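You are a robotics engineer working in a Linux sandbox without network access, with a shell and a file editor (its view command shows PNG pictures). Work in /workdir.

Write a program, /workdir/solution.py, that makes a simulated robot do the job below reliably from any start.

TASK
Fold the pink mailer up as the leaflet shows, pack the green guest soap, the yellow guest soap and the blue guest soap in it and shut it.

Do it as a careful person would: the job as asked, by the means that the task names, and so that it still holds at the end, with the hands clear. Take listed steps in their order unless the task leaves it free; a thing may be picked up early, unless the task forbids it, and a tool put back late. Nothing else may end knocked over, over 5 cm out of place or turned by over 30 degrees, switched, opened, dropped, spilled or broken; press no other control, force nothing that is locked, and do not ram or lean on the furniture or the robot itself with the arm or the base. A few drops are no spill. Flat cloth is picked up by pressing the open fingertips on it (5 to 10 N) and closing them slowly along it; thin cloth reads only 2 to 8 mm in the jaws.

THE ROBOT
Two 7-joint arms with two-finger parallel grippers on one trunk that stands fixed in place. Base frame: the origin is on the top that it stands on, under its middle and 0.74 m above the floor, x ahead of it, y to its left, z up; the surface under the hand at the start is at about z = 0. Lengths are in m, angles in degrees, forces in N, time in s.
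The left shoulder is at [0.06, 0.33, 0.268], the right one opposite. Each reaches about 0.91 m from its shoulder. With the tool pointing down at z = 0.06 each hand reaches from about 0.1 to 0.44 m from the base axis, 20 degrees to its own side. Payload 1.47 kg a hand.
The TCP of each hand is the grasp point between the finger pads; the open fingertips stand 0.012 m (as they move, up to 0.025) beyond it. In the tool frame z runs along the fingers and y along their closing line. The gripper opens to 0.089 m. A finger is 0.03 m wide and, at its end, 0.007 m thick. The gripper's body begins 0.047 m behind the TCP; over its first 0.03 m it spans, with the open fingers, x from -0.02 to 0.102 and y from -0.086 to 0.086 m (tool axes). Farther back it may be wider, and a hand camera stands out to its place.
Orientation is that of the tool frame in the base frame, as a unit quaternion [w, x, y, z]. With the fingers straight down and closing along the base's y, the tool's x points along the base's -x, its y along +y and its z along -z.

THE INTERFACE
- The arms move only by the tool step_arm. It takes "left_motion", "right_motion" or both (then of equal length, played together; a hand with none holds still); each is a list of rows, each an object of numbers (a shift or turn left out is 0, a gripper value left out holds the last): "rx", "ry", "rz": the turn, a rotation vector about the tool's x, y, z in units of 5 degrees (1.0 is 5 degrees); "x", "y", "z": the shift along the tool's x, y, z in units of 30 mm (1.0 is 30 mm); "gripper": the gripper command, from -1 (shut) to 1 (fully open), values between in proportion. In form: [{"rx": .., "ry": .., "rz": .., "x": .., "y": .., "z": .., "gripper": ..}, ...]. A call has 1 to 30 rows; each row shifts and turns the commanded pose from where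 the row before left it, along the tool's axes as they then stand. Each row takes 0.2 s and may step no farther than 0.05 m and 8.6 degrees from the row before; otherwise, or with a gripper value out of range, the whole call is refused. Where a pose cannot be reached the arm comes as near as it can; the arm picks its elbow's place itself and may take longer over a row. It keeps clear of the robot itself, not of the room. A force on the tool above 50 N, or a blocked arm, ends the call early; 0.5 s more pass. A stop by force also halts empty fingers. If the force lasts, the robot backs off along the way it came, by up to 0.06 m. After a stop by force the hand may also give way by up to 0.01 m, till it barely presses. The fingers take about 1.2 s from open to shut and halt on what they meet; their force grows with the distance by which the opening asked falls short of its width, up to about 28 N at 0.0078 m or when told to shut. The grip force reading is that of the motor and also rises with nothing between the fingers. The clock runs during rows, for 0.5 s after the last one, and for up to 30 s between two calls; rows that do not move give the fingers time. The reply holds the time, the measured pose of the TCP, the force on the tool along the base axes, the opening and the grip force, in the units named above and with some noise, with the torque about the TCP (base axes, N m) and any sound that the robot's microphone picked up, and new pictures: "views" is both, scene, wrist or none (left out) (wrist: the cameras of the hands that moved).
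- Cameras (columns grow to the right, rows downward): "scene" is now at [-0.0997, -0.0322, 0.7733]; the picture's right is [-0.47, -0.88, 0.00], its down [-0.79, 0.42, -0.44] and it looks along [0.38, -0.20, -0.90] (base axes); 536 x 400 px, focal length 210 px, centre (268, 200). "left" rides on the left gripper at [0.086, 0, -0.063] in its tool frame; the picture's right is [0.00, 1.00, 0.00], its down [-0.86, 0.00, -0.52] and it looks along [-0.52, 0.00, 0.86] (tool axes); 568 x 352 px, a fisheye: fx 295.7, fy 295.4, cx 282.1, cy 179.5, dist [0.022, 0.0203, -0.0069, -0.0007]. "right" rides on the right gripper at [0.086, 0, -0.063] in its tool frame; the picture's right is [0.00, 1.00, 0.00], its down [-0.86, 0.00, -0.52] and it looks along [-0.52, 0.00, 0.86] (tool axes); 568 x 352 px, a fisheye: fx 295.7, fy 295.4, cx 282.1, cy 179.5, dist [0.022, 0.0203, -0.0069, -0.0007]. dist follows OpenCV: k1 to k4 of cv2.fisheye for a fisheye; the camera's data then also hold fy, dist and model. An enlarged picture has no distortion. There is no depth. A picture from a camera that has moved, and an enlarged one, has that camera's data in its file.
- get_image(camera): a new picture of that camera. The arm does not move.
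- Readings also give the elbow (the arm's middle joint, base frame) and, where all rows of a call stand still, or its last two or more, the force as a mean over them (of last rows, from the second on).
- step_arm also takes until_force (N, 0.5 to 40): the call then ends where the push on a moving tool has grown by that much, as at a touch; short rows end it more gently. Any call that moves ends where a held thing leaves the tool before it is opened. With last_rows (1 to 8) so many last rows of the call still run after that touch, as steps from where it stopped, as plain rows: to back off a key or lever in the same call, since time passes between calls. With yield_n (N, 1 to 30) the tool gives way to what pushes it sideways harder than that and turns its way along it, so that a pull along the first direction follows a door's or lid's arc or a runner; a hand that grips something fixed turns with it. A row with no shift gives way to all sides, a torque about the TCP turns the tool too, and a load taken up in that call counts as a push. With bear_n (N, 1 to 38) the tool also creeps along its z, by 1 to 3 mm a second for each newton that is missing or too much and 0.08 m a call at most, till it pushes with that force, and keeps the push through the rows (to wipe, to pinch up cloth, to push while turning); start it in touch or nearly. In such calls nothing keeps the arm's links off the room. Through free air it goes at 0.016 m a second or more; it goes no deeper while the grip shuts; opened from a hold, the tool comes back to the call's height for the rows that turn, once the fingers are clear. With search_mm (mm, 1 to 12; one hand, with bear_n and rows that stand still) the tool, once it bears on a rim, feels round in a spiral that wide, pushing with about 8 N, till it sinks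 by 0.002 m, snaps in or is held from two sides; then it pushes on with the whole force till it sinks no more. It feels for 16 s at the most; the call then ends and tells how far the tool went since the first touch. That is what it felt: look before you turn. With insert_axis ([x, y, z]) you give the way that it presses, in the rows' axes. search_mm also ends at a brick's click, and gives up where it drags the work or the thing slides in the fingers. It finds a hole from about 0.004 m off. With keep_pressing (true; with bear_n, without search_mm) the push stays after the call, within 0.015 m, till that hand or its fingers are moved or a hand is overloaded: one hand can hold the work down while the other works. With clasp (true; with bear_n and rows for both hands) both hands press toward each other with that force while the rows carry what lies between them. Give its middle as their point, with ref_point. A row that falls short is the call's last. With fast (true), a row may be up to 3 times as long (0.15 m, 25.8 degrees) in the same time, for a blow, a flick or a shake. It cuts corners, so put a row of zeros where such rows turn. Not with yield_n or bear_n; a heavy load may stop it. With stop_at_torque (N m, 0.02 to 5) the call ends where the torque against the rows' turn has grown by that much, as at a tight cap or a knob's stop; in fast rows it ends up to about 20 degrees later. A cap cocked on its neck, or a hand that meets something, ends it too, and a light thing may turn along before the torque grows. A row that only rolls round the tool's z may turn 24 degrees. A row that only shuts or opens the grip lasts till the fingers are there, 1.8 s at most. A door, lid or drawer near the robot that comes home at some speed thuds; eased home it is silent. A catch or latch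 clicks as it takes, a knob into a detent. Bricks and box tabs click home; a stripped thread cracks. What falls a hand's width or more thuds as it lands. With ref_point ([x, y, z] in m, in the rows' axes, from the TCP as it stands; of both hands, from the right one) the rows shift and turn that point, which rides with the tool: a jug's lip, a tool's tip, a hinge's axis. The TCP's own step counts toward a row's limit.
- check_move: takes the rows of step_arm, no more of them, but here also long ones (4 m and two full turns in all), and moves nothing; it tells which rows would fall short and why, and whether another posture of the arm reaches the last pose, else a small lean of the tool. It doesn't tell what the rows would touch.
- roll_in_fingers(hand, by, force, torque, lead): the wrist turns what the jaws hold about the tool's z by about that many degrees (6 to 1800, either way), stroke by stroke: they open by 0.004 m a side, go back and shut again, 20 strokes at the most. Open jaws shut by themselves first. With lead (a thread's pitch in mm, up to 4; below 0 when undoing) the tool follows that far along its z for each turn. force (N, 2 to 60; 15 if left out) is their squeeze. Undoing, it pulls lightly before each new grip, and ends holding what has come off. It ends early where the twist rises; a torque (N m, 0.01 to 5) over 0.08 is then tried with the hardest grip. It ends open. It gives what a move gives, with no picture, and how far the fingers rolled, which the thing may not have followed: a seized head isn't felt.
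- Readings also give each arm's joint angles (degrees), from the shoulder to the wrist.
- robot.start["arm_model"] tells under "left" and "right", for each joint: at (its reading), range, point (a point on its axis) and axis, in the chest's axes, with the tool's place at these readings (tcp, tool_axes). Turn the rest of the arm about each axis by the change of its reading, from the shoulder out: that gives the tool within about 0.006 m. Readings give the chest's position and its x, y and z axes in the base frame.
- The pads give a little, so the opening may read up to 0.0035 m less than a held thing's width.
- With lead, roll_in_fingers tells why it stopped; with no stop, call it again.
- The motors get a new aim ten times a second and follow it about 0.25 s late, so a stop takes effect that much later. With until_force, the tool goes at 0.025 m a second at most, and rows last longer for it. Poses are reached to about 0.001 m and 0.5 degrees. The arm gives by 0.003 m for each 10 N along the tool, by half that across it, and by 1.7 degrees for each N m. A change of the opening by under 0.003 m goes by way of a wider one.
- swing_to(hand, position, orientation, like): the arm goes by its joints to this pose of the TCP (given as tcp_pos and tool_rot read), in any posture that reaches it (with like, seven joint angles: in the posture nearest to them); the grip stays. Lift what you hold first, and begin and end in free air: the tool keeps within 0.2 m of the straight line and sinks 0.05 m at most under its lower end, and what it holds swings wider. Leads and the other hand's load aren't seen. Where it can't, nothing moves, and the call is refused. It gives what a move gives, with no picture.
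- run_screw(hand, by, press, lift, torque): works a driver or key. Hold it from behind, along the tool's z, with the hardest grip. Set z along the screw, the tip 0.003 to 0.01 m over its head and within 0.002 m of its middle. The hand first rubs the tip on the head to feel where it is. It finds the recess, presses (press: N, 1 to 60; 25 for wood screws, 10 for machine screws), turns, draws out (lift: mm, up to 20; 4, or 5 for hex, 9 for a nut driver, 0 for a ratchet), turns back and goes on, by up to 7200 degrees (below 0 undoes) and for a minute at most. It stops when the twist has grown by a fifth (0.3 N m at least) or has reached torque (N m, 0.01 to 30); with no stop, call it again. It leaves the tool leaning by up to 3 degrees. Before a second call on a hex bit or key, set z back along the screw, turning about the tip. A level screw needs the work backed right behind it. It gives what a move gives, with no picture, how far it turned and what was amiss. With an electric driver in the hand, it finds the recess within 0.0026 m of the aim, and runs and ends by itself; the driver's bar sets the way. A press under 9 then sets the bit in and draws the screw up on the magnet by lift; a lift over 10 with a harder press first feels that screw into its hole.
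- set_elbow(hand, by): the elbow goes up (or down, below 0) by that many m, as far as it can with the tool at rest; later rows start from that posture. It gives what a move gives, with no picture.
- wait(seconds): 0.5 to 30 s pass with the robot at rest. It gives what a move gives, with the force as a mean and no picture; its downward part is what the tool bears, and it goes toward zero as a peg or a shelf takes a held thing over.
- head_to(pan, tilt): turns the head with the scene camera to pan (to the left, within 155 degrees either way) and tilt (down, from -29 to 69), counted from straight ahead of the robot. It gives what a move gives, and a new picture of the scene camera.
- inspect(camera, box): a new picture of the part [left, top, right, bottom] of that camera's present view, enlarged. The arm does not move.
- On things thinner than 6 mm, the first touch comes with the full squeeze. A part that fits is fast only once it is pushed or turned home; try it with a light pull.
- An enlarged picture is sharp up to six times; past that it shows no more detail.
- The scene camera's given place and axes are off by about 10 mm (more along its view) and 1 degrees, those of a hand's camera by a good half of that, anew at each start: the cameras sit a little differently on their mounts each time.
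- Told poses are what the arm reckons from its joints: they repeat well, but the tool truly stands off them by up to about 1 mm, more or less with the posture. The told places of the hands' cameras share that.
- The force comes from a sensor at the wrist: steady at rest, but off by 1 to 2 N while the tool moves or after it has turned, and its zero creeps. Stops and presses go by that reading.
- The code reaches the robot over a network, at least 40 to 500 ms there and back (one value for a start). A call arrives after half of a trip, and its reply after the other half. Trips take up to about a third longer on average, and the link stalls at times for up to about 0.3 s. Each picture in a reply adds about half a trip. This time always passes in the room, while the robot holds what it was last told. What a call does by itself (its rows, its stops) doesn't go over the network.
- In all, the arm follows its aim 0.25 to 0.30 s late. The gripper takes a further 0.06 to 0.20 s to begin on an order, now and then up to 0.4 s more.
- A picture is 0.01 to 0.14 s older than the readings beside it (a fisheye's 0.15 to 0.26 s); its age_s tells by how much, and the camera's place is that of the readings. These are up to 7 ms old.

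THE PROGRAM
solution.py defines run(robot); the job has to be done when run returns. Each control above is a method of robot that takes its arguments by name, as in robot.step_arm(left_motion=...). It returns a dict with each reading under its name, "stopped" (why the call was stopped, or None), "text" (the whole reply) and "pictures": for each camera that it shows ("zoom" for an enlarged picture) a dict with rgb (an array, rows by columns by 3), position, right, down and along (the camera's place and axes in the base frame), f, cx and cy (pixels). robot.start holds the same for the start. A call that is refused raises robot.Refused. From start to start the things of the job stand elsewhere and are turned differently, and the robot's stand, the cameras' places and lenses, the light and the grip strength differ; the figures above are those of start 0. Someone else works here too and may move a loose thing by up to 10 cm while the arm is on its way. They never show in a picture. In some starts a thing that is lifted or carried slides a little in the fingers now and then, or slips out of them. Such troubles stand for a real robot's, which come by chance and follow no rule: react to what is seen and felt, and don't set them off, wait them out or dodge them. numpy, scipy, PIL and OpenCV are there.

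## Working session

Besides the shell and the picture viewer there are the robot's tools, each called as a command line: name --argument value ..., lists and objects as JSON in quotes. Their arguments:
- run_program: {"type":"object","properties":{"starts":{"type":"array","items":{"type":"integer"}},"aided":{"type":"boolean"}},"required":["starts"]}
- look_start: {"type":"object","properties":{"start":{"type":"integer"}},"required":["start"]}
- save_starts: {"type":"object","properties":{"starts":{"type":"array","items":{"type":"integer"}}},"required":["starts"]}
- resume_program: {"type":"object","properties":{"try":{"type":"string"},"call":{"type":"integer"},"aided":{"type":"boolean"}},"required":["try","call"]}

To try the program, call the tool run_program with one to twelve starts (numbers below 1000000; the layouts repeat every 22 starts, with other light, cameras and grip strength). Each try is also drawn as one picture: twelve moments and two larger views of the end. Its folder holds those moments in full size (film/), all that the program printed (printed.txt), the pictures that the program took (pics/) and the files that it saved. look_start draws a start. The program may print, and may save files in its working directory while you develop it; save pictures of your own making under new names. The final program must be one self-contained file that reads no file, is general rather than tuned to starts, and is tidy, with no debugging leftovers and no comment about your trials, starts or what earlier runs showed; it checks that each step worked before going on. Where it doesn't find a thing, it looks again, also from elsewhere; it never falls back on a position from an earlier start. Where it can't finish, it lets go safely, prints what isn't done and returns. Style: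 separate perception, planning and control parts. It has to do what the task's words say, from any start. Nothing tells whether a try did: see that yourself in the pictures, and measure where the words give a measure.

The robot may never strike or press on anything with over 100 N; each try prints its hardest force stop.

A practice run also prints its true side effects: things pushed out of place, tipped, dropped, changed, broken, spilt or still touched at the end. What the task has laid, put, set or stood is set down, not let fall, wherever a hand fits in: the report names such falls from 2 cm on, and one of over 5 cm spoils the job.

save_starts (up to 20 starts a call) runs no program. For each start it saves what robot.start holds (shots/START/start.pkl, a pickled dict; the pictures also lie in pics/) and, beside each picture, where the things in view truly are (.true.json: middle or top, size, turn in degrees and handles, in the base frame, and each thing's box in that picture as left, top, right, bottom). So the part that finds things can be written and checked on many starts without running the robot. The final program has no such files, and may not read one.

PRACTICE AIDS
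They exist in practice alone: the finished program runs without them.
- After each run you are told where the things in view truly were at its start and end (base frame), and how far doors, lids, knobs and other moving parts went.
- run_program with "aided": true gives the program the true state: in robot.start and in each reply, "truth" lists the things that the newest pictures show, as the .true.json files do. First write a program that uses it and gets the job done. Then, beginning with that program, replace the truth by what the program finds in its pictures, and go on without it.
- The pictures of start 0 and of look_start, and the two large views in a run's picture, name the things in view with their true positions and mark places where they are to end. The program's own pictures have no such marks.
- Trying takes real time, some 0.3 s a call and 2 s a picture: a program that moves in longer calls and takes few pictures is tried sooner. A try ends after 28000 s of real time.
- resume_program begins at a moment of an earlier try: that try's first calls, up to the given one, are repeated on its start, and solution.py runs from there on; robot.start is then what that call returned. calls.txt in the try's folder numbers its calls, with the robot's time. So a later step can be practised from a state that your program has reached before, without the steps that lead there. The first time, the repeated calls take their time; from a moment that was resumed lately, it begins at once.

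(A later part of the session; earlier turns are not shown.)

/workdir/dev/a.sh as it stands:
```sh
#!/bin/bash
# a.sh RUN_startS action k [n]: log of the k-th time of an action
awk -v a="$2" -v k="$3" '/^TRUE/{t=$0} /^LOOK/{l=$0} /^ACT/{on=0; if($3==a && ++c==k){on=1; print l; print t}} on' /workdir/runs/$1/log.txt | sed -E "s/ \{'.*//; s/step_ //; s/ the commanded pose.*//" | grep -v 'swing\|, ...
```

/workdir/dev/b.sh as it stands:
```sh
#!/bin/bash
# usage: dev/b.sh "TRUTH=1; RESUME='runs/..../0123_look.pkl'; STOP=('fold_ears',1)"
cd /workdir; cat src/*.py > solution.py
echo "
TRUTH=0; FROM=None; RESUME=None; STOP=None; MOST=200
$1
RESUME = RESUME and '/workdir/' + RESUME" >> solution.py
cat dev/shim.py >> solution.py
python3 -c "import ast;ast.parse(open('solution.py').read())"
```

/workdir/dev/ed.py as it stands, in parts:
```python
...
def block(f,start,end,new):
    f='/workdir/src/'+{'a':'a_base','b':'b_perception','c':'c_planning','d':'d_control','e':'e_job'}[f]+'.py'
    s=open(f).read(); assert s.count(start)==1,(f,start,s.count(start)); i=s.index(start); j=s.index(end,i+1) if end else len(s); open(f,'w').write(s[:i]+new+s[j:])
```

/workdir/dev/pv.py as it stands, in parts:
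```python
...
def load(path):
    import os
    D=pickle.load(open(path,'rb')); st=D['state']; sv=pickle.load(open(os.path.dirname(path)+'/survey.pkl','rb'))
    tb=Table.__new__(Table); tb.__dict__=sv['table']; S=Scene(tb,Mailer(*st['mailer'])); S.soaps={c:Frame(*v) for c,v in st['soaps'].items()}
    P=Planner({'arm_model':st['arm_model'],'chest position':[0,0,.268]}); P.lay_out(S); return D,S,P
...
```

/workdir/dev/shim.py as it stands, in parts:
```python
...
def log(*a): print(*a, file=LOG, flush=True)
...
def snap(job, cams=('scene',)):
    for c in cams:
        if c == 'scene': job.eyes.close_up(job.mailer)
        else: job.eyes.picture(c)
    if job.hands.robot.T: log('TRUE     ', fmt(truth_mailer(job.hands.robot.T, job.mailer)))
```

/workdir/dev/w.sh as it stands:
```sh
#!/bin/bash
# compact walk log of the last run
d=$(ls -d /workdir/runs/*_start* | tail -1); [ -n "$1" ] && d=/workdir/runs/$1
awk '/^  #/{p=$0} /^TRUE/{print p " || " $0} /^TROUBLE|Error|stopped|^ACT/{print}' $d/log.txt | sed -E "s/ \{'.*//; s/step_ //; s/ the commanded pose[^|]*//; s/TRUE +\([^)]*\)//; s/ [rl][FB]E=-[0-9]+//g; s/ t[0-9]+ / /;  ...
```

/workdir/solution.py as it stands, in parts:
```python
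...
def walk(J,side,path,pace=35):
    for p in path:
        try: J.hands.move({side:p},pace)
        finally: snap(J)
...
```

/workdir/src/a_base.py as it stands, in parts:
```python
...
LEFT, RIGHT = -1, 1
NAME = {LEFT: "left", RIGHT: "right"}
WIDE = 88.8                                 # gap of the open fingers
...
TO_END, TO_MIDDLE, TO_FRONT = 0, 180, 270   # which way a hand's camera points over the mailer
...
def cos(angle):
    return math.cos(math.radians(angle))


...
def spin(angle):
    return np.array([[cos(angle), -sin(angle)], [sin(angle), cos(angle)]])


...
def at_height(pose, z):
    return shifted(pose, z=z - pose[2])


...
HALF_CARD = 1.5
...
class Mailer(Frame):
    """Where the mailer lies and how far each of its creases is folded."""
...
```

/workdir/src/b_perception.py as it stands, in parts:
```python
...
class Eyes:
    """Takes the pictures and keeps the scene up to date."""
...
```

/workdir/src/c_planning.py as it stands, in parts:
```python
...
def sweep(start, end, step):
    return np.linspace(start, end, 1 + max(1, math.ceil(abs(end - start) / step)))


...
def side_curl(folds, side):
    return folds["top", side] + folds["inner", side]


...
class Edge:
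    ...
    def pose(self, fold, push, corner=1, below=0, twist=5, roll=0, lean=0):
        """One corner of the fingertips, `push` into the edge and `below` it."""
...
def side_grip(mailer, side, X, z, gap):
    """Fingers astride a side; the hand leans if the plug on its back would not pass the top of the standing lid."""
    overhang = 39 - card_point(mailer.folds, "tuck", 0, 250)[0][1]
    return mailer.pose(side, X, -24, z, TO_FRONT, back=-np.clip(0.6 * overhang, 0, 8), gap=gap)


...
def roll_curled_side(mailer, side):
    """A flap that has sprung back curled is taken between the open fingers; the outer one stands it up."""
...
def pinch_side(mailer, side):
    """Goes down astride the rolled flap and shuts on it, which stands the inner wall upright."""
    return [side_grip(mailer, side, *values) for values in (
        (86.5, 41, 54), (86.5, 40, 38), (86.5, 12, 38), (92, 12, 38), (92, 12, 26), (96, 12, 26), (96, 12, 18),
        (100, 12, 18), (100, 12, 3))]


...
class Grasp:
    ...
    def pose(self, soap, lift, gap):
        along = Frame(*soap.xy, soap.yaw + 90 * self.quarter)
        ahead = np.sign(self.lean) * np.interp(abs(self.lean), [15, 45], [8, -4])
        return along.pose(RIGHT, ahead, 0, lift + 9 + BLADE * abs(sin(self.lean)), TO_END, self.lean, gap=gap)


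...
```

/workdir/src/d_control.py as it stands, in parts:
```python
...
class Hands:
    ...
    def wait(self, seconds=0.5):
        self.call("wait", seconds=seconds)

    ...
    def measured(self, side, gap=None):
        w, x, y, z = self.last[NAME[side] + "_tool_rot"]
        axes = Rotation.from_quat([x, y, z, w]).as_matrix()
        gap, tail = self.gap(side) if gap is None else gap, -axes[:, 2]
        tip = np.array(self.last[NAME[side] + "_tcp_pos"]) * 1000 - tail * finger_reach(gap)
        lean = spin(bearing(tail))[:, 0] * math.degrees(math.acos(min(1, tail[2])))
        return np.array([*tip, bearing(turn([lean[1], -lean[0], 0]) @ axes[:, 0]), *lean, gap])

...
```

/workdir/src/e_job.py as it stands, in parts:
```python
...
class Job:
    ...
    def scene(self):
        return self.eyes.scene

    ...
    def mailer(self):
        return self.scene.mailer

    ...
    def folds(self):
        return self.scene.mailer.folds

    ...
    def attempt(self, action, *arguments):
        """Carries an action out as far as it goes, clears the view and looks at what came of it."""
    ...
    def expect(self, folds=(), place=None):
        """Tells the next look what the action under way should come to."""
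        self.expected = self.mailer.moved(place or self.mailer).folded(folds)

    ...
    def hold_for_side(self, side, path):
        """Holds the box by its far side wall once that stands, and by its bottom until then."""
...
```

```bash
cd /workdir; dev/w.sh
```

```text
 ||  F=84 B=83 L=7 lFE=96 lBE=93 lO=44
ACT #0 lock_side
  #448 l[-81.0,-23.2,62.7] F[0,0,1] g54.4 H[1,0,18]  ||  F=87 B=85 L=7 lFE=101 lBE=96 lO=91 lT=74 lI=9
  #450 l[-81.1,-23.2,62.6] F[0,0,1] g54.4 H[1,0,18]  ||  F=87 B=85 L=7 lFE=101 lBE=96 lO=91 lT=74 lI=9
  #452 l[-81.1,-22.9,52.7] F[0,0,1] g54.4 H[1,-1,18]  ||  F=87 B=85 L=7 lFE=101 lBE=96 lO=90 lT=85 lI=9
  #454 l[-81.3,-22.5,42.8] F[-1,0,1] g54.4 H[1,-1,18]  ||  F=87 B=85 L=7 lFE=101 lBE=96 lO=91 lT=93 lI=11
  #456 l[-85.4,-22.8,42.1] F[1,0,2] g54.7 H[2,-1,18]  ||  F=86 B=85 L=7 lFE=92 lBE=90 lO=87 lT=95 lI=14
  #458 l[-86.2,-22.6,40.7] F[-3,0,2] g39.2 H[2,0,18]  ||  F=86 B=85 L=7 lFE=90 lBE=95 lO=90 lT=96 lI=16
  #460 l[-86.4,-22.3,35.5] F[-5,1,6] g39.2 H[1,0,17]  ||  F=86 B=85 L=7 lFE=94 lBE=95 lO=91 lT=98 lI=22
  #462 l[-86.3,-22.2,29.2] F[-6,1,7] g39.7 H[2,0,18]  ||  F=86 B=85 L=7 lFE=93 lBE=95 lO=91 lT=98 lI=30
  #464 l[-86.2,-22.6,21.8] F[-5,1,6] g39.7 H[1,0,18]  ||  F=86 B=85 L=7 lFE=93 lBE=94 lO=91 lT=98 lI=37
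  #466 l[-86.6,-22.5,14.2] F[-5,1,6] g39.7 H[1,-1,18]  ||  F=86 B=85 L=7 lFE=93 lBE=94 lO=91 lT=98 lI=43
  #468 l[-89.4,-23.0,12.7] F[1,0,1] g38.1 H[0,-1,1] stopped in row 3 (left hand): the held thing left the tool;
  #470 l[-91.5,-23.7,11.8] F[1,1,0] g38.1 H[1,-2,22]  ||  F=86 B=85 L=7 lFE=92 lBE=93 lO=90 lT=98 lI=50
  #472 l[-91.2,-23.9,11.5] F[2,0,0] g32.3 H[1,-2,21]  ||  F=86 B=85 L=7 lFE=92 lBE=92 lO=90 lT=98 lI=53
  #474 l[-93.9,-23.8,11.3] F[-4,0,2] g26.9 H[1,-2,22]  ||  F=86 B=85 L=7 lFE=92 lBE=92 lO=90 lT=98 lI=59
  #476 l[-95.1,-23.8,11.8] F[0,0,1] g25.6 H[0,-1,2] stopped in row 2 (left hand): the held thing left the tool;
  #478 l[-95.2,-23.7,11.9] F[2,0,0] g25.6 H[4,-1,23]  ||  F=86 B=85 L=7 lFE=90 lBE=90 lO=89 lT=98 lI=60
  #480 l[-96.3,-23.6,12.2] F[-3,-1,2] g23.7 H[4,-1,23]  ||  F=86 B=85 L=7 lFE=89 lBE=89 lO=89 lT=94 lI=66
  #482 l[-97.4,-23.6,12.0] F[4,0,0] g22.1 H[2,-2,23]  ||  F=86 B=85 L=7 lFE=89 lBE=89 lO=89 lT=89 lI=75
  #484 l[-99.5,-23.6,12.2] F[-2,-1,4] g17.3 H[2,-2,23]  ||  F=86 B=85 L=7 lFE=89 lBE=89 lO=89 lT=77 lI=92
```

```bash
cd /workdir && cat > /tmp/x.txt <<'EOF'
RESUME='runs/098_start1/0428_look.pkl'
def main(J):
    H=J.hands; H.aim={s:H.measured(s) for s in NAME}; H.wait(0.5); snap(J)
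    for k,v in H.robot.T.items():
        if 'left' in k or k=='pink mailer': log(k,v)
EOF
dev/b.sh "$(cat dev/lk_common.txt /tmp/x.txt)"
```

```text
(no output)
```

resume_program --try "098_start1" --call 447 --aided true

```text
start 1: the program ran to its end; ended at 1013 s after 7 calls; force stops 0; side effects: mailer is still touched; mailer right side is still touched; mailer left side is still touched; mailer left inner is still touched; picture: runs/101_start1/film.png
truly, at the start (base frame, m): pink mailer middle [0.142, -0.131, 0.002], turned -84.0 degrees; green guest soap middle [0.297, 0.123, 0.01], turned 48.0 degrees; pink mailer inside top [0.146, -0.131, 0.003], turned -84.0 degrees; yellow guest soap middle [0.017, 0.218, 0.01], turned 141.0 degrees; blue guest soap middle [0.25, -0.337, 0.01], turned -127.0 degrees; mailer leaflet middle [0.519, -0.049, 0.133], turned -94.0 degrees; pink mailer tuck flap middle [0.369, -0.109, 0.002], turned to -0.0 degrees (shut 90.0, open 0.0); pink mailer left lid wing middle [0.286, -0.006, 0.002], turned to 0.0 degrees (shut 90.0, open 0.0); pink mailer lid middle [0.296, -0.116, 0.002], turned to -0.0 degrees (shut 90.0, open 0.0); pink mailer right lid wing middle [0.308, -0.227, 0.002], turned to 0.0 degrees (shut 90.0, open 0.0); pink mailer left back ear middle [0.207, -0.002, 0.002], turned to 0.0 degrees (shut 90.0, open 0.0); coffee soap bar middle [0.378, 0.28, 0.029], turned -92.0 degrees; pink mailer right back ear middle [0.231, -0.246, 0.002], turned to 0.0 degrees (shut 90.0, open 0.0); pink mailer back wall middle [0.22, -0.124, 0.002], turned to -0.0 degrees (shut 90.0, open 0.0); pink mailer right inner wall middle [0.161, -0.319, 0.002], turned to 0.0 degrees (shut 90.0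, open 0.0); pink mailer right wall top middle [0.158, -0.291, 0.002], turned to 0.0 degrees (shut 90.0, open 0.0)
truly, at the end (base frame, m): pink mailer middle [0.274, -0.091, 0.002], turned -91.0 degrees; green guest soap middle [0.306, 0.374, 0.01], turned 10.0 degrees; pink mailer inside top [0.278, -0.091, 0.003], turned -91.0 degrees; blue guest soap middle [0.305, -0.374, 0.01], turned 170.0 degrees; pink mailer left front ear middle [0.244, 0.009, 0.028], turned to 89.8 degrees (shut 90.0, open 0.0); pink mailer left inner wall middle [0.275, 0.006, 0.031], turned to 109.9 degrees (shut 90.0, open 0.0); pink mailer left outer wall middle [0.275, 0.012, 0.028], turned to 90.3 degrees (shut 90.0, open 0.0); pink mailer left wall top middle [0.275, 0.008, 0.056], turned to 70.2 degrees (shut 90.0, open 0.0); pink mailer left back ear middle [0.306, 0.009, 0.028], turned to 89.8 degrees (shut 90.0, open 0.0); pink mailer right front ear middle [0.216, -0.212, 0.026], turned to -11.0 degrees (shut 90.0, open 0.0); pink mailer right outer wall middle [0.273, -0.221, 0.002], turned to -0.0 degrees (shut 90.0, open 0.0); pink mailer front wall middle [0.221, -0.091, 0.028], turned to 86.3 degrees (shut 90.0, open 0.0); pink mailer right wall top middle [0.273, -0.251, 0.002], turned to 0.2 degrees (shut 90.0, open 0.0); pink mailer right back ear middle [0.331, -0.213, 0.026], turned to -12.0 degrees (shut 90.0, open 0.0); pink mailer left lid wing middle [0.328, 0.019, 0.105], turned to 0.0 degrees (shut 90.0, open 0.0); pink mailer back wall middle [0.328, -0.092, 0.028], turned to 86.0 degrees (shut 90.0, open 0.0)
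truly, parts that move: pink mailer tuck flap turns from 90 (shut) to 0 (open) degrees: -0 at the start, -0 to 0.1 on the way, 0.1 at the end; pink mailer left lid wing turns from 90 (shut) to 0 (open) degrees: 0 at the start, 0 to 0 on the way, 0 at the end; pink mailer lid turns from 90 (shut) to 0 (open) degrees: -0 at the start, -0 to 7.2 on the way, 7.2 at the end; pink mailer right lid wing turns from 90 (shut) to 0 (open) degrees: 0 at the start, 0 to 0 on the way, 0 at the end; pink mailer left back ear turns from 90 (shut) to 0 (open) degrees: 0 at the start, 0 to 95.6 on the way, 89.8 at the end; pink mailer right back ear turns from 90 (shut) to 0 (open) degrees: 0 at the start, -12 to 0 on the way, -12 at the end; pink mailer back wall turns from 90 (shut) to 0 (open) degrees: -0 at the start, -0 to 86 on the way, 86 at the end; pink mailer right inner wall turns from 90 (shut) to 0 (open) degrees: 0 at the start, 0 to 0 on the way, -0 at the end
The mailer is folded, packed and shut.
```

```bash
cd /workdir; cut -c1-330 runs/101_start1/log.txt; ls runs/101_start1/pics
```

```text
LOOK #432 (273,-114,-90.0) F=81 B=83 L=18 lFE=96 lBE=93 lO=60 lT=40 rFE=117 rBE=-10 rO=-6 3.4s {'g': [304, 368, 8], 'b': [306, -376, -10], 'y': [217, 415, 31]}
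TRUE      (274,-91,-90.5) F=86 B=86 L=18 lFE=89 lBE=89 lO=89 lT=80 lI=88 rFE=-11 rBE=-12 {'g': [306, 374, 10], 'y': [217, 421, -150], 'b': [305, -374, 170]}
  #433 wait t1010 l[-119.5,-22.9,13.5] F[1,-2,6] g17.3 r[53.7,-22.9,2.3] F[2,-4,24] g89.3 
TRUE      (274,-91,-90.5) F=86 B=86 L=18 lFE=89 lBE=89 lO=89 lT=77 lI=92 rFE=-11 rBE=-12
pink mailer {'name': 'pink mailer', 'centre': [0.274, -0.091, 0.002], 'size': [0.206, 0.103, 0.003], 'yaw': -91.0, 'tilt': 0, 'foot_top_z': [0.0, 0.003]}
pink mailer left front ear {'name': 'pink mailer left front ear', 'centre': [0.244, 0.009, 0.028], 'handles': [[0.262, 0.009, 0.025]], 'moves': 'turns', 'axis': [0.06, 0.0, -1.0], 'pivot': [0.222, 0.009, 0.029], 'now': 89.3, 'shut_open': [90.0, 0.0]}
pink mailer left inner wall {'name': 'pink mailer left inner wall', 'centre': [0.275, 0.001, 0.031], 'handles': [[0.275, -0.002, 0.013]], 'moves': 'turns', 'axis': [1.0, -0.01, 0.0], 'pivot': [0.275, 0.006, 0.056], 'now': 92.5, 'shut_open': [90.0, 0.0]}
pink mailer left outer wall {'name': 'pink mailer left outer wall', 'centre': [0.275, 0.013, 0.028], 'moves': 'turns', 'axis': [1.0, -0.01, 0.0], 'pivot': [0.275, 0.012, 0.002], 'now': 89.1, 'shut_open': [90.0, 0.0]}
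pink mailer left wall top {'name': 'pink mailer left wall top', 'centre': [0.275, 0.01, 0.055], 'moves': 'turns', 'axis': [1.0, -0.01, 0.0], 'pivot': [0.275, 0.013, 0.055], 'now': 77.0, 'shut_open': [90.0, 0.0]}
pink mailer left lid wing {'name': 'pink mailer left lid wing', 'centre': [0.328, 0.019, 0.105], 'handles': [[0.327, 0.036, 0.116]], 'moves': 'turns', 'axis': [-0.06, 0.0, 1.0], 'pivot': [0.327, 0.0, 0.103], 'now': 0.0, 'shut_open': [90.0, 0.0]}
pink mailer left back ear {'name': 'pink mailer left back ear', 'centre': [0.306, 0.009, 0.028], 'handles': [[0.289, 0.009, 0.025]], 'moves': 'turns', 'axis': [0.07, 0.0, 1.0], 'pivot': [0.328, 0.008, 0.029], 'now': 89.3, 'shut_open': [90.0, 0.0]}
503_left.json
503_left.png
504_right.json
504_right.png
505_scene.json
505_scene.png
506_zoom.json
506_zoom.png
508_zoom.json
508_zoom.png
509_scene.json
509_scene.png
```

```bash
cd /workdir && cat > dev/pinchstat.py <<'EOF'
import sys,glob,re
for f in sorted(sum([glob.glob('runs/%s_start*/log.txt'%r) for r in sys.argv[1:]],[])):
    L=open(f).read().split('\n'); act=None; out=[]
    for i,l in enumerate(L):
        if l.startswith('ACT'): act=l.split()[2]; side='l' if '[-1]' in l else 'r'
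        if act=='lock_side' and ' wait ' in l:
            g=lambda l: re.search(side+r'\[([^]]*)\] F\[([^]]*)\] g(\S+)',l).groups()
            a,b=g(L[i-1]),g(l); out.append('%s z%s Fz%s g%s>%s%s'%(side,a[0].split(',')[2],a[1].split(',')[2],a[2],b[2],'*' if 'click' in L[i+1] else ''))
    print(f.split('/')[1],' | '.join(out))
EOF
python3 dev/pinchstat.py 097 098
```

```text
097_start10 l z13.8 Fz7 g9.5>9.5* | r z20.4 Fz15 g52.0>52.0 | r z20.9 Fz16 g53.0>52.7 | r z19.2 Fz12 g52.7>52.7
097_start13 l z25.6 Fz33 g40.3>40.3 | l z14.3 Fz0 g49.6>49.6 | l z11.8 Fz0 g9.3>9.3
097_start14 
097_start15 l z14.0 Fz7 g9.2>9.2* | r z25.7 Fz35 g40.0>40.0 | r z20.7 Fz17 g52.8>53.2 | r z24.8 Fz31 g40.8>40.8
097_start19 l z13.2 Fz5 g9.4>9.4* | r z13.2 Fz3 g9.4>9.4*
097_start20 r z13.3 Fz5 g9.1>9.1* | l z14.1 Fz5 g9.1>9.1*
097_start21 r z14.2 Fz7 g10.3>9.7* | l z12.7 Fz2 g9.2>9.2*
097_start3 r z13.8 Fz5 g9.5>9.5* | l z13.4 Fz5 g9.2>9.2*
097_start4 
097_start5 l z12.7 Fz5 g9.2>9.2* | r z13.0 Fz3 g9.2>9.2*
097_start6 r z13.5 Fz3 g9.3>9.3* | l z12.5 Fz3 g9.6>9.6*
097_start7 
098_start1 l z13.7 Fz6 g19.2>18.4 | l z13.2 Fz7 g3.2>3.2 | l z13.3 Fz6 g3.2>3.2 | l z12.9 Fz3 g3.2>3.2
098_start11 l z14.7 Fz6 g10.3>9.2* | r z14.1 Fz8 g36.1>36.1 | r z18.6 Fz7 g56.1>56.1 | r z15.8 Fz9 g33.2>33.2
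098_start12 r z14.0 Fz7 g9.3>9.3* | l z12.7 Fz3 g9.3>9.3*
098_start13 l z13.6 Fz4 g9.3>9.3* | r z13.3 Fz4 g9.3>9.3*
098_start17 l z13.4 Fz5 g9.3>9.3* | r z12.9 Fz1 g9.3>9.3*
098_start18 r z16.4 Fz8 g32.0>32.0 | r z14.9 Fz7 g34.8>34.8 | r z14.4 Fz9 g35.2>35.2
098_start2 l z12.5 Fz8 g9.6>9.6* | r z13.0 Fz5 g9.2>9.2*
098_start25 r z13.0 Fz4 g9.1>9.1* | l z13.3 Fz3 g9.1>9.1*
098_start36 l z13.3 Fz5 g9.2>9.2* | r z13.2 Fz4 g9.2>9.2*
098_start4 r z16.4 Fz8 g34.0>34.0 | r z16.1 Fz9 g31.6>31.6 | r z16.5 Fz8 g32.8>32.8
098_start7 l z14.2 Fz7 g9.7>9.7* | r z12.8 Fz5 g9.1>9.1*
098_start9 r z16.0 Fz8 g30.7>30.7 | r z16.7 Fz8 g31.2>30.7 | r z16.4 Fz13 g30.4>30.4
```

```bash
cd /workdir && for s in 4 18; do for k in 1 2; do dev/a.sh 098_start$s lock_side $k 30 | sed -n '1,3p;11,22p'| sed -E 's/ l\[[^]]*\] F(\[[^]]*\]) g(8[89]|9[0-9])\.[0-9]/ H\1/'; done; done
```

```text
LOOK #376 (272,90,-89.7) F=85 B=86 L=6 lFE=-12 lBE=-10 rFE=96 rBE=94 rO=44 3.1s
TRUE      (271,90,-90.0) F=85 B=86 L=7 lFE=-12 lBE=-11 rFE=96 rBE=94 rO=44
ACT #376 lock_side [1]
  #389 t1001 H[-1,-1,21] r[192.0,-23.5,68.4] F[6,0,5] g0.0 
  #390 t1008 H[-1,-1,20] r[71.2,-23.1,62.9] F[0,0,1] g22.8 
  #391 t1012 H[-1,-1,20] r[81.5,-23.6,43.1] F[0,1,1] g54.5 
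  #392 t1016 H[-1,-1,20] r[85.9,-23.7,13.0] F[1,0,2] g37.6 
TROUBLE dev abort [('lock_side', 2060), ('lock_side', 1901), ('mv', 2057)]
  #393 t1019 H[-1,2,17] r[87.0,-23.8,250.5] F[1,0,0] g37.2 
  #394 t1023 H[-1,2,17] r[372.2,62.0,250.1] F[-1,0,1] g37.2 
  #395 t1026 H[0,0,1] r[371.5,62.0,250.9] F[-1,0,1] g37.2 
  #396 t1028 H[0,0,1] r[371.5,62.0,250.9] F[-1,0,1] g37.2 
  #397 t1030 l[-191.5,64.1,249.0] F[0,0,1] g11.2 r[371.5,62.0,250.9] F[-1,0,1] g37.2 
LOOK #404 (271,91,-89.3) F=89 B=87 L=6 lFE=-12 lBE=-10 rFE=90 rBE=90 rO=51 rT=85 rI=-11 4.6s
TRUE      (270,91,-89.4) F=89 B=87 L=7 lFE=-12 lBE=-11 rFE=90 rBE=90 rO=51 rT=85 rI=22
LOOK #404 (271,91,-89.3) F=89 B=87 L=6 lFE=-12 lBE=-10 rFE=90 rBE=90 rO=51 rT=85 rI=-11 4.6s
TRUE      (270,91,-89.4) F=89 B=87 L=7 lFE=-12 lBE=-11 rFE=90 rBE=90 rO=51 rT=85 rI=22
ACT #404 lock_side [1]
  #417 t1071 H[-1,-1,20] r[70.4,-89.7,250.2] F[0,0,0] g0.0 
  #418 t1073 H[-1,-1,20] r[70.2,-89.6,39.0] F[0,0,0] g0.0 
  #419 t1080 H[-2,0,20] r[120.6,-23.2,84.3] F[0,0,0] g0.0 
  #420 t1087 H[-2,0,20] r[82.2,-23.7,51.2] F[3,-2,9] g55.2 
  #421 t1088 H[-2,0,20] r[83.8,-23.5,46.6] F[8,-3,13] g58.0 
  #422 t1109 H[2,-1,17] r[95.3,-21.8,16.4] F[-3,-1,8] g34.0 
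  #423 wait t1111 H[2,-1,17] r[95.5,-21.8,16.4] F[-3,-1,8] g34.0 
TROUBLE the side did not roll down [('lock_side', 2060), ('lock_side', 1904)]
  #424 t1112 H[2,-1,17] r[99.8,-22.8,14.3] F[1,1,4] g53.6 
  #425 t1116 H[2,-1,17] r[100.2,-23.2,250.6] F[0,0,0] g48.8 
  #426 t1120 H[2,-1,17] r[372.7,60.9,249.9] F[-1,0,1] g48.8 
  #427 t1123 H[0,0,1] r[372.7,60.8,249.8] F[-1,-1,1] g48.8 
LOOK #360 (270,91,-89.7) F=84 B=82 L=11 lFE=-13 lBE=-8 rFE=96 rBE=92 rO=43 2.5s
TRUE      (269,90,-89.5) F=84 B=82 L=8 lFE=-12 lBE=-10 rFE=96 rBE=92 rO=43
ACT #360 lock_side [1]
  #373 t872 H[-3,0,21] r[70.5,-89.7,249.5] F[0,0,0] g0.0 
  #374 t874 H[-3,0,21] r[70.4,-89.4,39.7] F[0,0,0] g0.0 
  #375 t881 H[-2,1,19] r[191.6,-24.4,66.1] F[0,0,0] g0.0 
  #376 t887 H[-2,2,20] r[71.2,-24.0,62.4] F[-1,0,2] g22.7 
  #377 t891 H[-2,1,20] r[81.2,-23.9,43.5] F[0,0,2] g54.0 
  #378 t893 H[-1,0,4] r[87.2,-23.8,36.7] F[0,0,2] g38.0 stopped in row 7 (right hand): the held thing left the tool;
  #379 t895 H[-5,0,25] r[86.9,-23.5,37.3] F[0,0,1] g37.2 
  #380 t898 H[-4,0,25] r[86.5,-23.5,12.9] F[0,1,1] g38.4 
TROUBLE dev abort [('lock_side', 2060), ('lock_side', 1901), ('mv', 2057)]
  #381 t901 H[-4,1,22] r[86.0,-23.9,250.5] F[0,0,0] g37.6 
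  #382 t904 H[-5,1,24] r[371.1,64.1,250.4] F[1,0,-1] g37.6 
  #383 t907 H[0,0,1] r[371.1,64.0,250.6] F[1,0,-1] g37.6 
LOOK #392 (269,90,-89.4) F=90 B=82 L=13 lFE=-13 lBE=-7 rFE=90 rBE=89 rO=51 rT=88 rI=-12 4.3s
TRUE      (268,90,-89.1) F=90 B=82 L=8 lFE=-12 lBE=-10 rFE=90 rBE=89 rO=51 rT=88 rI=21
ACT #392 lock_side [1]
  #405 t948 H[-1,-1,21] r[69.4,-89.4,250.4] F[0,0,0] g0.0 
  #406 t950 H[-1,-2,21] r[70.0,-89.4,39.3] F[0,0,0] g0.0 
  #407 t957 H[-2,-1,21] r[119.3,-23.8,83.2] F[-1,0,0] g0.0 
  #408 t964 H[-2,-1,20] r[81.1,-23.4,52.0] F[3,-2,10] g55.3 
  #409 t965 H[-2,-1,20] r[83.3,-23.3,48.7] F[8,-3,16] g58.0 
  #410 t985 H[1,-1,17] r[96.2,-22.5,16.4] F[-2,0,8] g32.0 
  #411 wait t987 H[1,-1,17] r[96.1,-22.5,16.4] F[-2,0,9] g32.0 
TROUBLE the side did not roll down [('lock_side', 2060), ('lock_side', 1904)]
  #412 t988 H[1,-1,17] r[98.3,-23.0,14.5] F[1,1,4] g52.4 
  #413 t992 H[1,-1,17] r[99.2,-24.0,250.8] F[0,0,0] g47.6 
  #414 t995 H[1,-1,18] r[371.8,61.9,250.3] F[0,0,-1] g47.6 
  #415 t998 H[-1,0,1] r[371.2,62.0,250.1] F[0,-1,-1] g47.6 
```

```bash
cd /workdir && python3 - <<'EOF'
import sys; sys.path.insert(0,'dev'); from ed import *
block('c','def roll_curled_side','def hook_side','''def roll_curled_side(mailer, side):
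    """A flap that has sprung back curled is stood up by the outer finger, and the inner one steps over its end."""
    def fingers(fold, gap=72, out=0, clear=0):
        X, z = spin(fold) @ [45, -HALF_CARD - clear]
        return mailer.pose(side, 103.2 + max(X, 55 * cos(fold) + clear), -24, max(2, z + HALF_CARD), TO_FRONT, out,
                           gap=gap, at=(0, -gap / 2, 0))

    rest, lean = min(mailer.folds["outer", side], 80), np.clip(108 - side_curl(mailer.folds, side), 12, 36)
    return ([fingers(rest, clear=10), *map(fingers, sweep(rest, 90, 5))]
            + [fingers(90, gap, lean) for gap in sweep(72, 50, 4.5)] + [fingers(90, 50, out) for out in sweep(lean, 0, 4)])


''')
EOF
cat >> dev/lk_common.txt <<'EOF'
_look=Eyes.look; FIRST=[1]
def look(self,m):
    if FIRST and NOLOOK:
        FIRST.pop(); self.scene.mailer=Mailer(*pickle.load(open(RESUME,'rb'))['state']['mailer']); return True
    return _look(self,m)
Eyes.look=look; NOLOOK=0
EOF
cat > /tmp/x.txt <<'EOF'
RESUME='runs/098_start1/0428_look.pkl'; NOLOOK=1
def main(J):
    H=J.hands; s=LEFT; m=J.mailer; G=lambda *a: side_grip(m,s,*a)
    H.aim={s:G(100,12,3),-s:at_height(H.measured(-s,WIDE),-5)}; J.at_work=[-s,s]; H.robot.act='lock_side'; log('ACT #0 lock_side')
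    walk(J,s,[G(98,12,26),G(98,6,26),G(99,7,0),G(100,12,0)],1.5)
    H.wait(1); snap(J)
    J.attempt(lambda: J.expect({('outer',s):90,('top',s):90,('inner',s):90}))
    m=J.mailer; path=roll_curled_side(m,s); J.hold_for_side(s,path); snap(J)
    n=[i for i,p in enumerate(path) if abs(p[4:6]).max()>1][0]
    walk(J,s,[path[:4],path[4:n],path[n],path[n+1:n+6],path[n+6:]])
    walk(J,s,[pinch_side(m,s)[:3],pinch_side(m,s)[3:]],2.5)
EOF
dev/b.sh "$(cat dev/lk_common.txt /tmp/x.txt)"
```

```text
(no output)
```

resume_program --try "098_start1" --call 447 --aided true

```text
start 1: the program ran to its end; ended at 1068 s after 43 calls; force stops 0; side effects: mailer is still touched; mailer right side is still touched; mailer left side is still touched; picture: runs/102_start1/film.png
truly, at the start (base frame, m): pink mailer middle [0.142, -0.131, 0.002], turned -84.0 degrees; green guest soap middle [0.297, 0.123, 0.01], turned 48.0 degrees; pink mailer inside top [0.146, -0.131, 0.003], turned -84.0 degrees; yellow guest soap middle [0.017, 0.218, 0.01], turned 141.0 degrees; blue guest soap middle [0.25, -0.337, 0.01], turned -127.0 degrees; mailer leaflet middle [0.519, -0.049, 0.133], turned -94.0 degrees; pink mailer tuck flap middle [0.369, -0.109, 0.002], turned to -0.0 degrees (shut 90.0, open 0.0); pink mailer left lid wing middle [0.286, -0.006, 0.002], turned to 0.0 degrees (shut 90.0, open 0.0); pink mailer lid middle [0.296, -0.116, 0.002], turned to -0.0 degrees (shut 90.0, open 0.0); pink mailer right lid wing middle [0.308, -0.227, 0.002], turned to 0.0 degrees (shut 90.0, open 0.0); pink mailer left back ear middle [0.207, -0.002, 0.002], turned to 0.0 degrees (shut 90.0, open 0.0); coffee soap bar middle [0.378, 0.28, 0.029], turned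 -92.0 degrees; pink mailer right back ear middle [0.231, -0.246, 0.002], turned to 0.0 degrees (shut 90.0, open 0.0); pink mailer back wall middle [0.22, -0.124, 0.002], turned to -0.0 degrees (shut 90.0, open 0.0); pink mailer right inner wall middle [0.161, -0.319, 0.002], turned to 0.0 degrees (shut 90.0, open 0.0); pink mailer right wall top middle [0.158, -0.291, 0.002], turned to 0.0 degrees (shut 90.0, open 0.0)
truly, at the end (base frame, m): pink mailer middle [0.273, -0.092, 0.002], turned -90.0 degrees; green guest soap middle [0.306, 0.374, 0.01], turned 10.0 degrees; pink mailer inside top [0.277, -0.092, 0.003], turned -90.0 degrees; yellow guest soap middle [0.217, 0.421, 0.01], turned -150.0 degrees; blue guest soap middle [0.305, -0.374, 0.01], turned 170.0 degrees; pink mailer left wall top middle [0.273, 0.008, 0.055], turned to 78.8 degrees (shut 90.0, open 0.0); pink mailer left inner wall middle [0.273, 0.004, 0.03], turned to 100.3 degrees (shut 90.0, open 0.0); pink mailer left outer wall middle [0.274, 0.011, 0.028], turned to 90.5 degrees (shut 90.0, open 0.0); pink mailer right front ear middle [0.214, -0.213, 0.026], turned to -11.0 degrees (shut 90.0, open 0.0); pink mailer right outer wall middle [0.272, -0.222, 0.002], turned to -0.0 degrees (shut 90.0, open 0.0); pink mailer left back ear middle [0.304, 0.008, 0.028], turned to 90.0 degrees (shut 90.0, open 0.0); pink mailer front wall middle [0.22, -0.091, 0.028], turned to 86.3 degrees (shut 90.0, open 0.0); pink mailer right wall top middle [0.272, -0.252, 0.002], turned to 0.2 degrees (shut 90.0, open 0.0); pink mailer right back ear middle [0.33, -0.214, 0.026], turned to -12.0 degrees (shut 90.0, open 0.0); pink mailer left lid wing middle [0.326, 0.019, 0.105], turned to 0.0 degrees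 (shut 90.0, open 0.0); pink mailer back wall middle [0.326, -0.092, 0.028], turned to 86.0 degrees (shut 90.0, open 0.0)
truly, parts that move: pink mailer tuck flap turns from 90 (shut) to 0 (open) degrees: -0 at the start, -0 to 0.1 on the way, 0.1 at the end; pink mailer left lid wing turns from 90 (shut) to 0 (open) degrees: 0 at the start, 0 to 0 on the way, 0 at the end; pink mailer lid turns from 90 (shut) to 0 (open) degrees: -0 at the start, -0 to 7.2 on the way, 7.1 at the end; pink mailer right lid wing turns from 90 (shut) to 0 (open) degrees: 0 at the start, 0 to 0 on the way, 0 at the end; pink mailer left back ear turns from 90 (shut) to 0 (open) degrees: 0 at the start, 0 to 90 on the way, 90 at the end; pink mailer right back ear turns from 90 (shut) to 0 (open) degrees: 0 at the start, -12 to 0 on the way, -12 at the end; pink mailer back wall turns from 90 (shut) to 0 (open) degrees: -0 at the start, -0 to 86 on the way, 86 at the end; pink mailer right inner wall turns from 90 (shut) to 0 (open) degrees: 0 at the start, 0 to 0 on the way, -0 at the end
= {side: np.vstack([self.aim[side], path]) for side, path in paths.items()}
                   ~~~~~~~~~^^^^^^^^^^^^^^^^^^^^^^^^
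    return _nx.concatenate(arrs, 0, dtype=dtype, casting=casting)
           ~~~~~~~~~~~~~~~^^^^^^^^^^^^^^^^^^^^^^^^^^^^^^^^^^^^^^^
ValueError: all the input array dimensions except for the concatenation axis must match exactly, but along dimension 1, the array at index 0 has size 7 and the array at index 1 has size 0
```

```bash
cd /workdir; dev/w.sh
```

```text
ACT #0 lock_side
  #429 l[-97.1,-24.0,12.2] F[1,0,0] g26.9 H[2,-4,24]  ||  F=86 B=86 L=11 lFE=89 lBE=89 lO=88 lT=80 lI=82
  #431 l[-97.1,-23.9,6.9] F[0,0,0] g26.4 H[2,-4,24]  ||  F=86 B=86 L=11 lFE=89 lBE=89 lO=89 lT=87 lI=78
  #433 l[-101.7,-23.7,7.4] F[-7,0,6] g9.1 H[2,-4,24]  ||  F=86 B=86 L=11 lFE=90 lBE=90 lO=90 lT=70 lI=110
  #435 l[-101.7,-24.0,9.9] F[-3,1,-5] g9.1 H[0,-5,24]  ||  F=86 B=86 L=11 lFE=90 lBE=90 lO=90 lT=70 lI=110
  #437 wait l[-101.7,-24.0,10.0] F[-3,1,-5] g9.1 H[0,-5,24]  ||  F=86 B=86 L=11 lFE=90 lBE=90 lO=90 lT=70 lI=110
ACT #438 <lambda> []
  #447 swing l[-332.5,30.2,330.1] F[-1,0,0] g0.0 r[147.9,31.6,329.5] F[-1,-2,-3] g0.0  ||  F=89 B=86 L=7 lFE=96 lBE=93 lO=89 lT=88 lI=90
  #466 l[-86.9,-24.2,43.4] F[0,0,0] g72.0 H[1,-2,19]  ||  F=86 B=86 L=7 lFE=96 lBE=93 lO=90 lT=78 lI=101
  #468 l[-70.0,-23.7,46.1] F[-3,1,-1] g72.3 H[2,-2,19]  ||  F=86 B=86 L=7 lFE=96 lBE=93 lO=90 lT=79 lI=100
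  #468 l[-70.0,-23.7,46.1] F[-3,1,-1] g72.3 H[2,-2,19]  ||  F=86 B=86 L=7 lFE=96 lBE=93 lO=90 lT=79 lI=100
ValueError: all the input array dimensions except for the concatenation axis must match exactly, but along dimension 1, the array at index 0 has size 7 and the array at index 1 has size 0
```

```bash
cd /workdir && cat > /tmp/x.txt <<'EOF'
RESUME='runs/098_start1/0460_look.pkl'
def main(J):
    H=J.hands; s=LEFT; m=J.mailer; G=lambda *a: side_grip(m,s,*a); H.robot.act='lock_side'; log('ACT #0 lock_side')
    path=roll_curled_side(m,s); J.hold_for_side(s,path); snap(J)
    n=[i for i,p in enumerate(path) if abs(p[4:6]).max()>1][0]
    walk(J,s,[path[:4],path[4:n],path[n],path[n+1:n+6],path[n+6:]])
    walk(J,s,[pinch_side(m,s)[:3],pinch_side(m,s)[3:]],2.5)
EOF
dev/b.sh "$(cat dev/lk_common.txt /tmp/x.txt)"
```

```text
(no output)
```

resume_program --try "098_start1" --call 460 --aided true

```text
start 1: the program ran to its end; ended at 1077 s after 33 calls; force stops 0; side effects: mailer is still touched; mailer right side is still touched; mailer left side is still touched; mailer left inner is still touched; picture: runs/103_start1/film.png
truly, at the start (base frame, m): pink mailer middle [0.142, -0.131, 0.002], turned -84.0 degrees; green guest soap middle [0.297, 0.123, 0.01], turned 48.0 degrees; pink mailer inside top [0.146, -0.131, 0.003], turned -84.0 degrees; yellow guest soap middle [0.017, 0.218, 0.01], turned 141.0 degrees; blue guest soap middle [0.25, -0.337, 0.01], turned -127.0 degrees; mailer leaflet middle [0.519, -0.049, 0.133], turned -94.0 degrees; pink mailer tuck flap middle [0.369, -0.109, 0.002], turned to -0.0 degrees (shut 90.0, open 0.0); pink mailer left lid wing middle [0.286, -0.006, 0.002], turned to 0.0 degrees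 (shut 90.0, open 0.0); pink mailer lid middle [0.296, -0.116, 0.002], turned to -0.0 degrees (shut 90.0, open 0.0); pink mailer right lid wing middle [0.308, -0.227, 0.002], turned to 0.0 degrees (shut 90.0, open 0.0); pink mailer left back ear middle [0.207, -0.002, 0.002], turned to 0.0 degrees (shut 90.0, open 0.0); coffee soap bar middle [0.378, 0.28, 0.029], turned -92.0 degrees; pink mailer right back ear middle [0.231, -0.246, 0.002], turned to 0.0 degrees (shut 90.0, open 0.0); pink mailer back wall middle [0.22, -0.124, 0.002], turned to -0.0 degrees (shut 90.0, open 0.0); pink mailer right inner wall middle [0.161, -0.319, 0.002], turned to 0.0 degrees (shut 90.0, open 0.0); pink mailer right wall top middle [0.158, -0.291, 0.002], turned to 0.0 degrees (shut 90.0, open 0.0)
truly, at the end (base frame, m): pink mailer middle [0.273, -0.092, 0.002], turned -90.0 degrees; green guest soap middle [0.306, 0.374, 0.01], turned 10.0 degrees; pink mailer inside top [0.277, -0.092, 0.003], turned -90.0 degrees; yellow guest soap middle [0.217, 0.421, 0.01], turned -150.0 degrees; blue guest soap middle [0.305, -0.374, 0.01], turned 170.0 degrees; pink mailer left inner wall middle [0.273, 0.005, 0.031], turned to 108.3 degrees (shut 90.0, open 0.0); pink mailer left outer wall middle [0.274, 0.011, 0.028], turned to 90.2 degrees (shut 90.0, open 0.0); pink mailer left wall top middle [0.273, 0.008, 0.056], turned to 71.9 degrees (shut 90.0, open 0.0); pink mailer left back ear middle [0.305, 0.008, 0.028], turned to 89.7 degrees (shut 90.0, open 0.0); pink mailer right front ear middle [0.214, -0.213, 0.026], turned to -11.0 degrees (shut 90.0, open 0.0); pink mailer right outer wall middle [0.272, -0.222, 0.002], turned to -0.0 degrees (shut 90.0, open 0.0); pink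 mailer front wall middle [0.219, -0.091, 0.028], turned to 86.2 degrees (shut 90.0, open 0.0); pink mailer right wall top middle [0.271, -0.252, 0.002], turned to 0.2 degrees (shut 90.0, open 0.0); pink mailer right back ear middle [0.33, -0.214, 0.026], turned to -12.0 degrees (shut 90.0, open 0.0); pink mailer left lid wing middle [0.326, 0.019, 0.105], turned to 0.0 degrees (shut 90.0, open 0.0); pink mailer back wall middle [0.326, -0.092, 0.028], turned to 85.8 degrees (shut 90.0, open 0.0)
truly, parts that move: pink mailer tuck flap turns from 90 (shut) to 0 (open) degrees: -0 at the start, -0 to 0.1 on the way, 0.1 at the end; pink mailer left lid wing turns from 90 (shut) to 0 (open) degrees: 0 at the start, 0 to 0 on the way, 0 at the end; pink mailer lid turns from 90 (shut) to 0 (open) degrees: -0 at the start, -0 to 7.2 on the way, 7.2 at the end; pink mailer right lid wing turns from 90 (shut) to 0 (open) degrees: 0 at the start, 0 to 0 on the way, 0 at the end; pink mailer left back ear turns from 90 (shut) to 0 (open) degrees: 0 at the start, 0 to 93.2 on the way, 89.7 at the end; pink mailer right back ear turns from 90 (shut) to 0 (open) degrees: 0 at the start, -12 to 0 on the way, -12 at the end; pink mailer back wall turns from 90 (shut) to 0 (open) degrees: -0 at the start, -0 to 86 on the way, 85.8 at the end; pink mailer right inner wall turns from 90 (shut) to 0 (open) degrees: 0 at the start, 0 to 0 on the way, -0 at the end
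The mailer is folded, packed and shut.
```

```bash
cd /workdir; dev/w.sh
```

```text
 ||  F=89 B=86 L=7 lFE=90 lBE=90 lO=52 lT=102
ACT #0 lock_side
  #477 l[-111.1,-24.6,30.2] F[0,0,0] g72.3 H[0,-2,18]  ||  F=86 B=86 L=7 lFE=89 lBE=89 lO=52 lT=57 lI=54
  #479 l[-93.9,-24.1,41.0] F[-1,0,0] g72.3 H[0,-2,18]  ||  F=86 B=86 L=7 lFE=89 lBE=89 lO=63 lT=57 lI=54
  #481 l[-69.2,-24.3,46.9] F[-2,-1,1] g72.8 H[0,-2,18]  ||  F=86 B=86 L=7 lFE=90 lBE=90 lO=90 lT=57 lI=54
  #483 l[-69.4,-24.7,54.4] F[-2,0,0] g72.8 H[1,-2,19]  ||  F=86 B=86 L=7 lFE=91 lBE=91 lO=90 lT=57 lI=54
  #485 l[-80.5,-23.9,52.2] F[-2,0,0] g49.9 H[1,-2,18]  ||  F=86 B=86 L=7 lFE=94 lBE=93 lO=91 lT=57 lI=53
  #487 l[-80.3,-24.3,46.8] F[-3,1,0] g49.9 H[0,-2,19]  ||  F=86 B=86 L=7 lFE=94 lBE=93 lO=91 lT=57 lI=53
  #489 l[-87.0,-24.2,13.6] F[-3,0,2] g38.7 H[1,-1,18]  ||  F=86 B=86 L=7 lFE=94 lBE=93 lO=89 lT=75 lI=69
  #491 l[-101.7,-24.2,13.5] F[-5,0,5] g9.6 H[1,-1,18]  ||  F=86 B=86 L=7 lFE=90 lBE=90 lO=90 lT=72 lI=108
```

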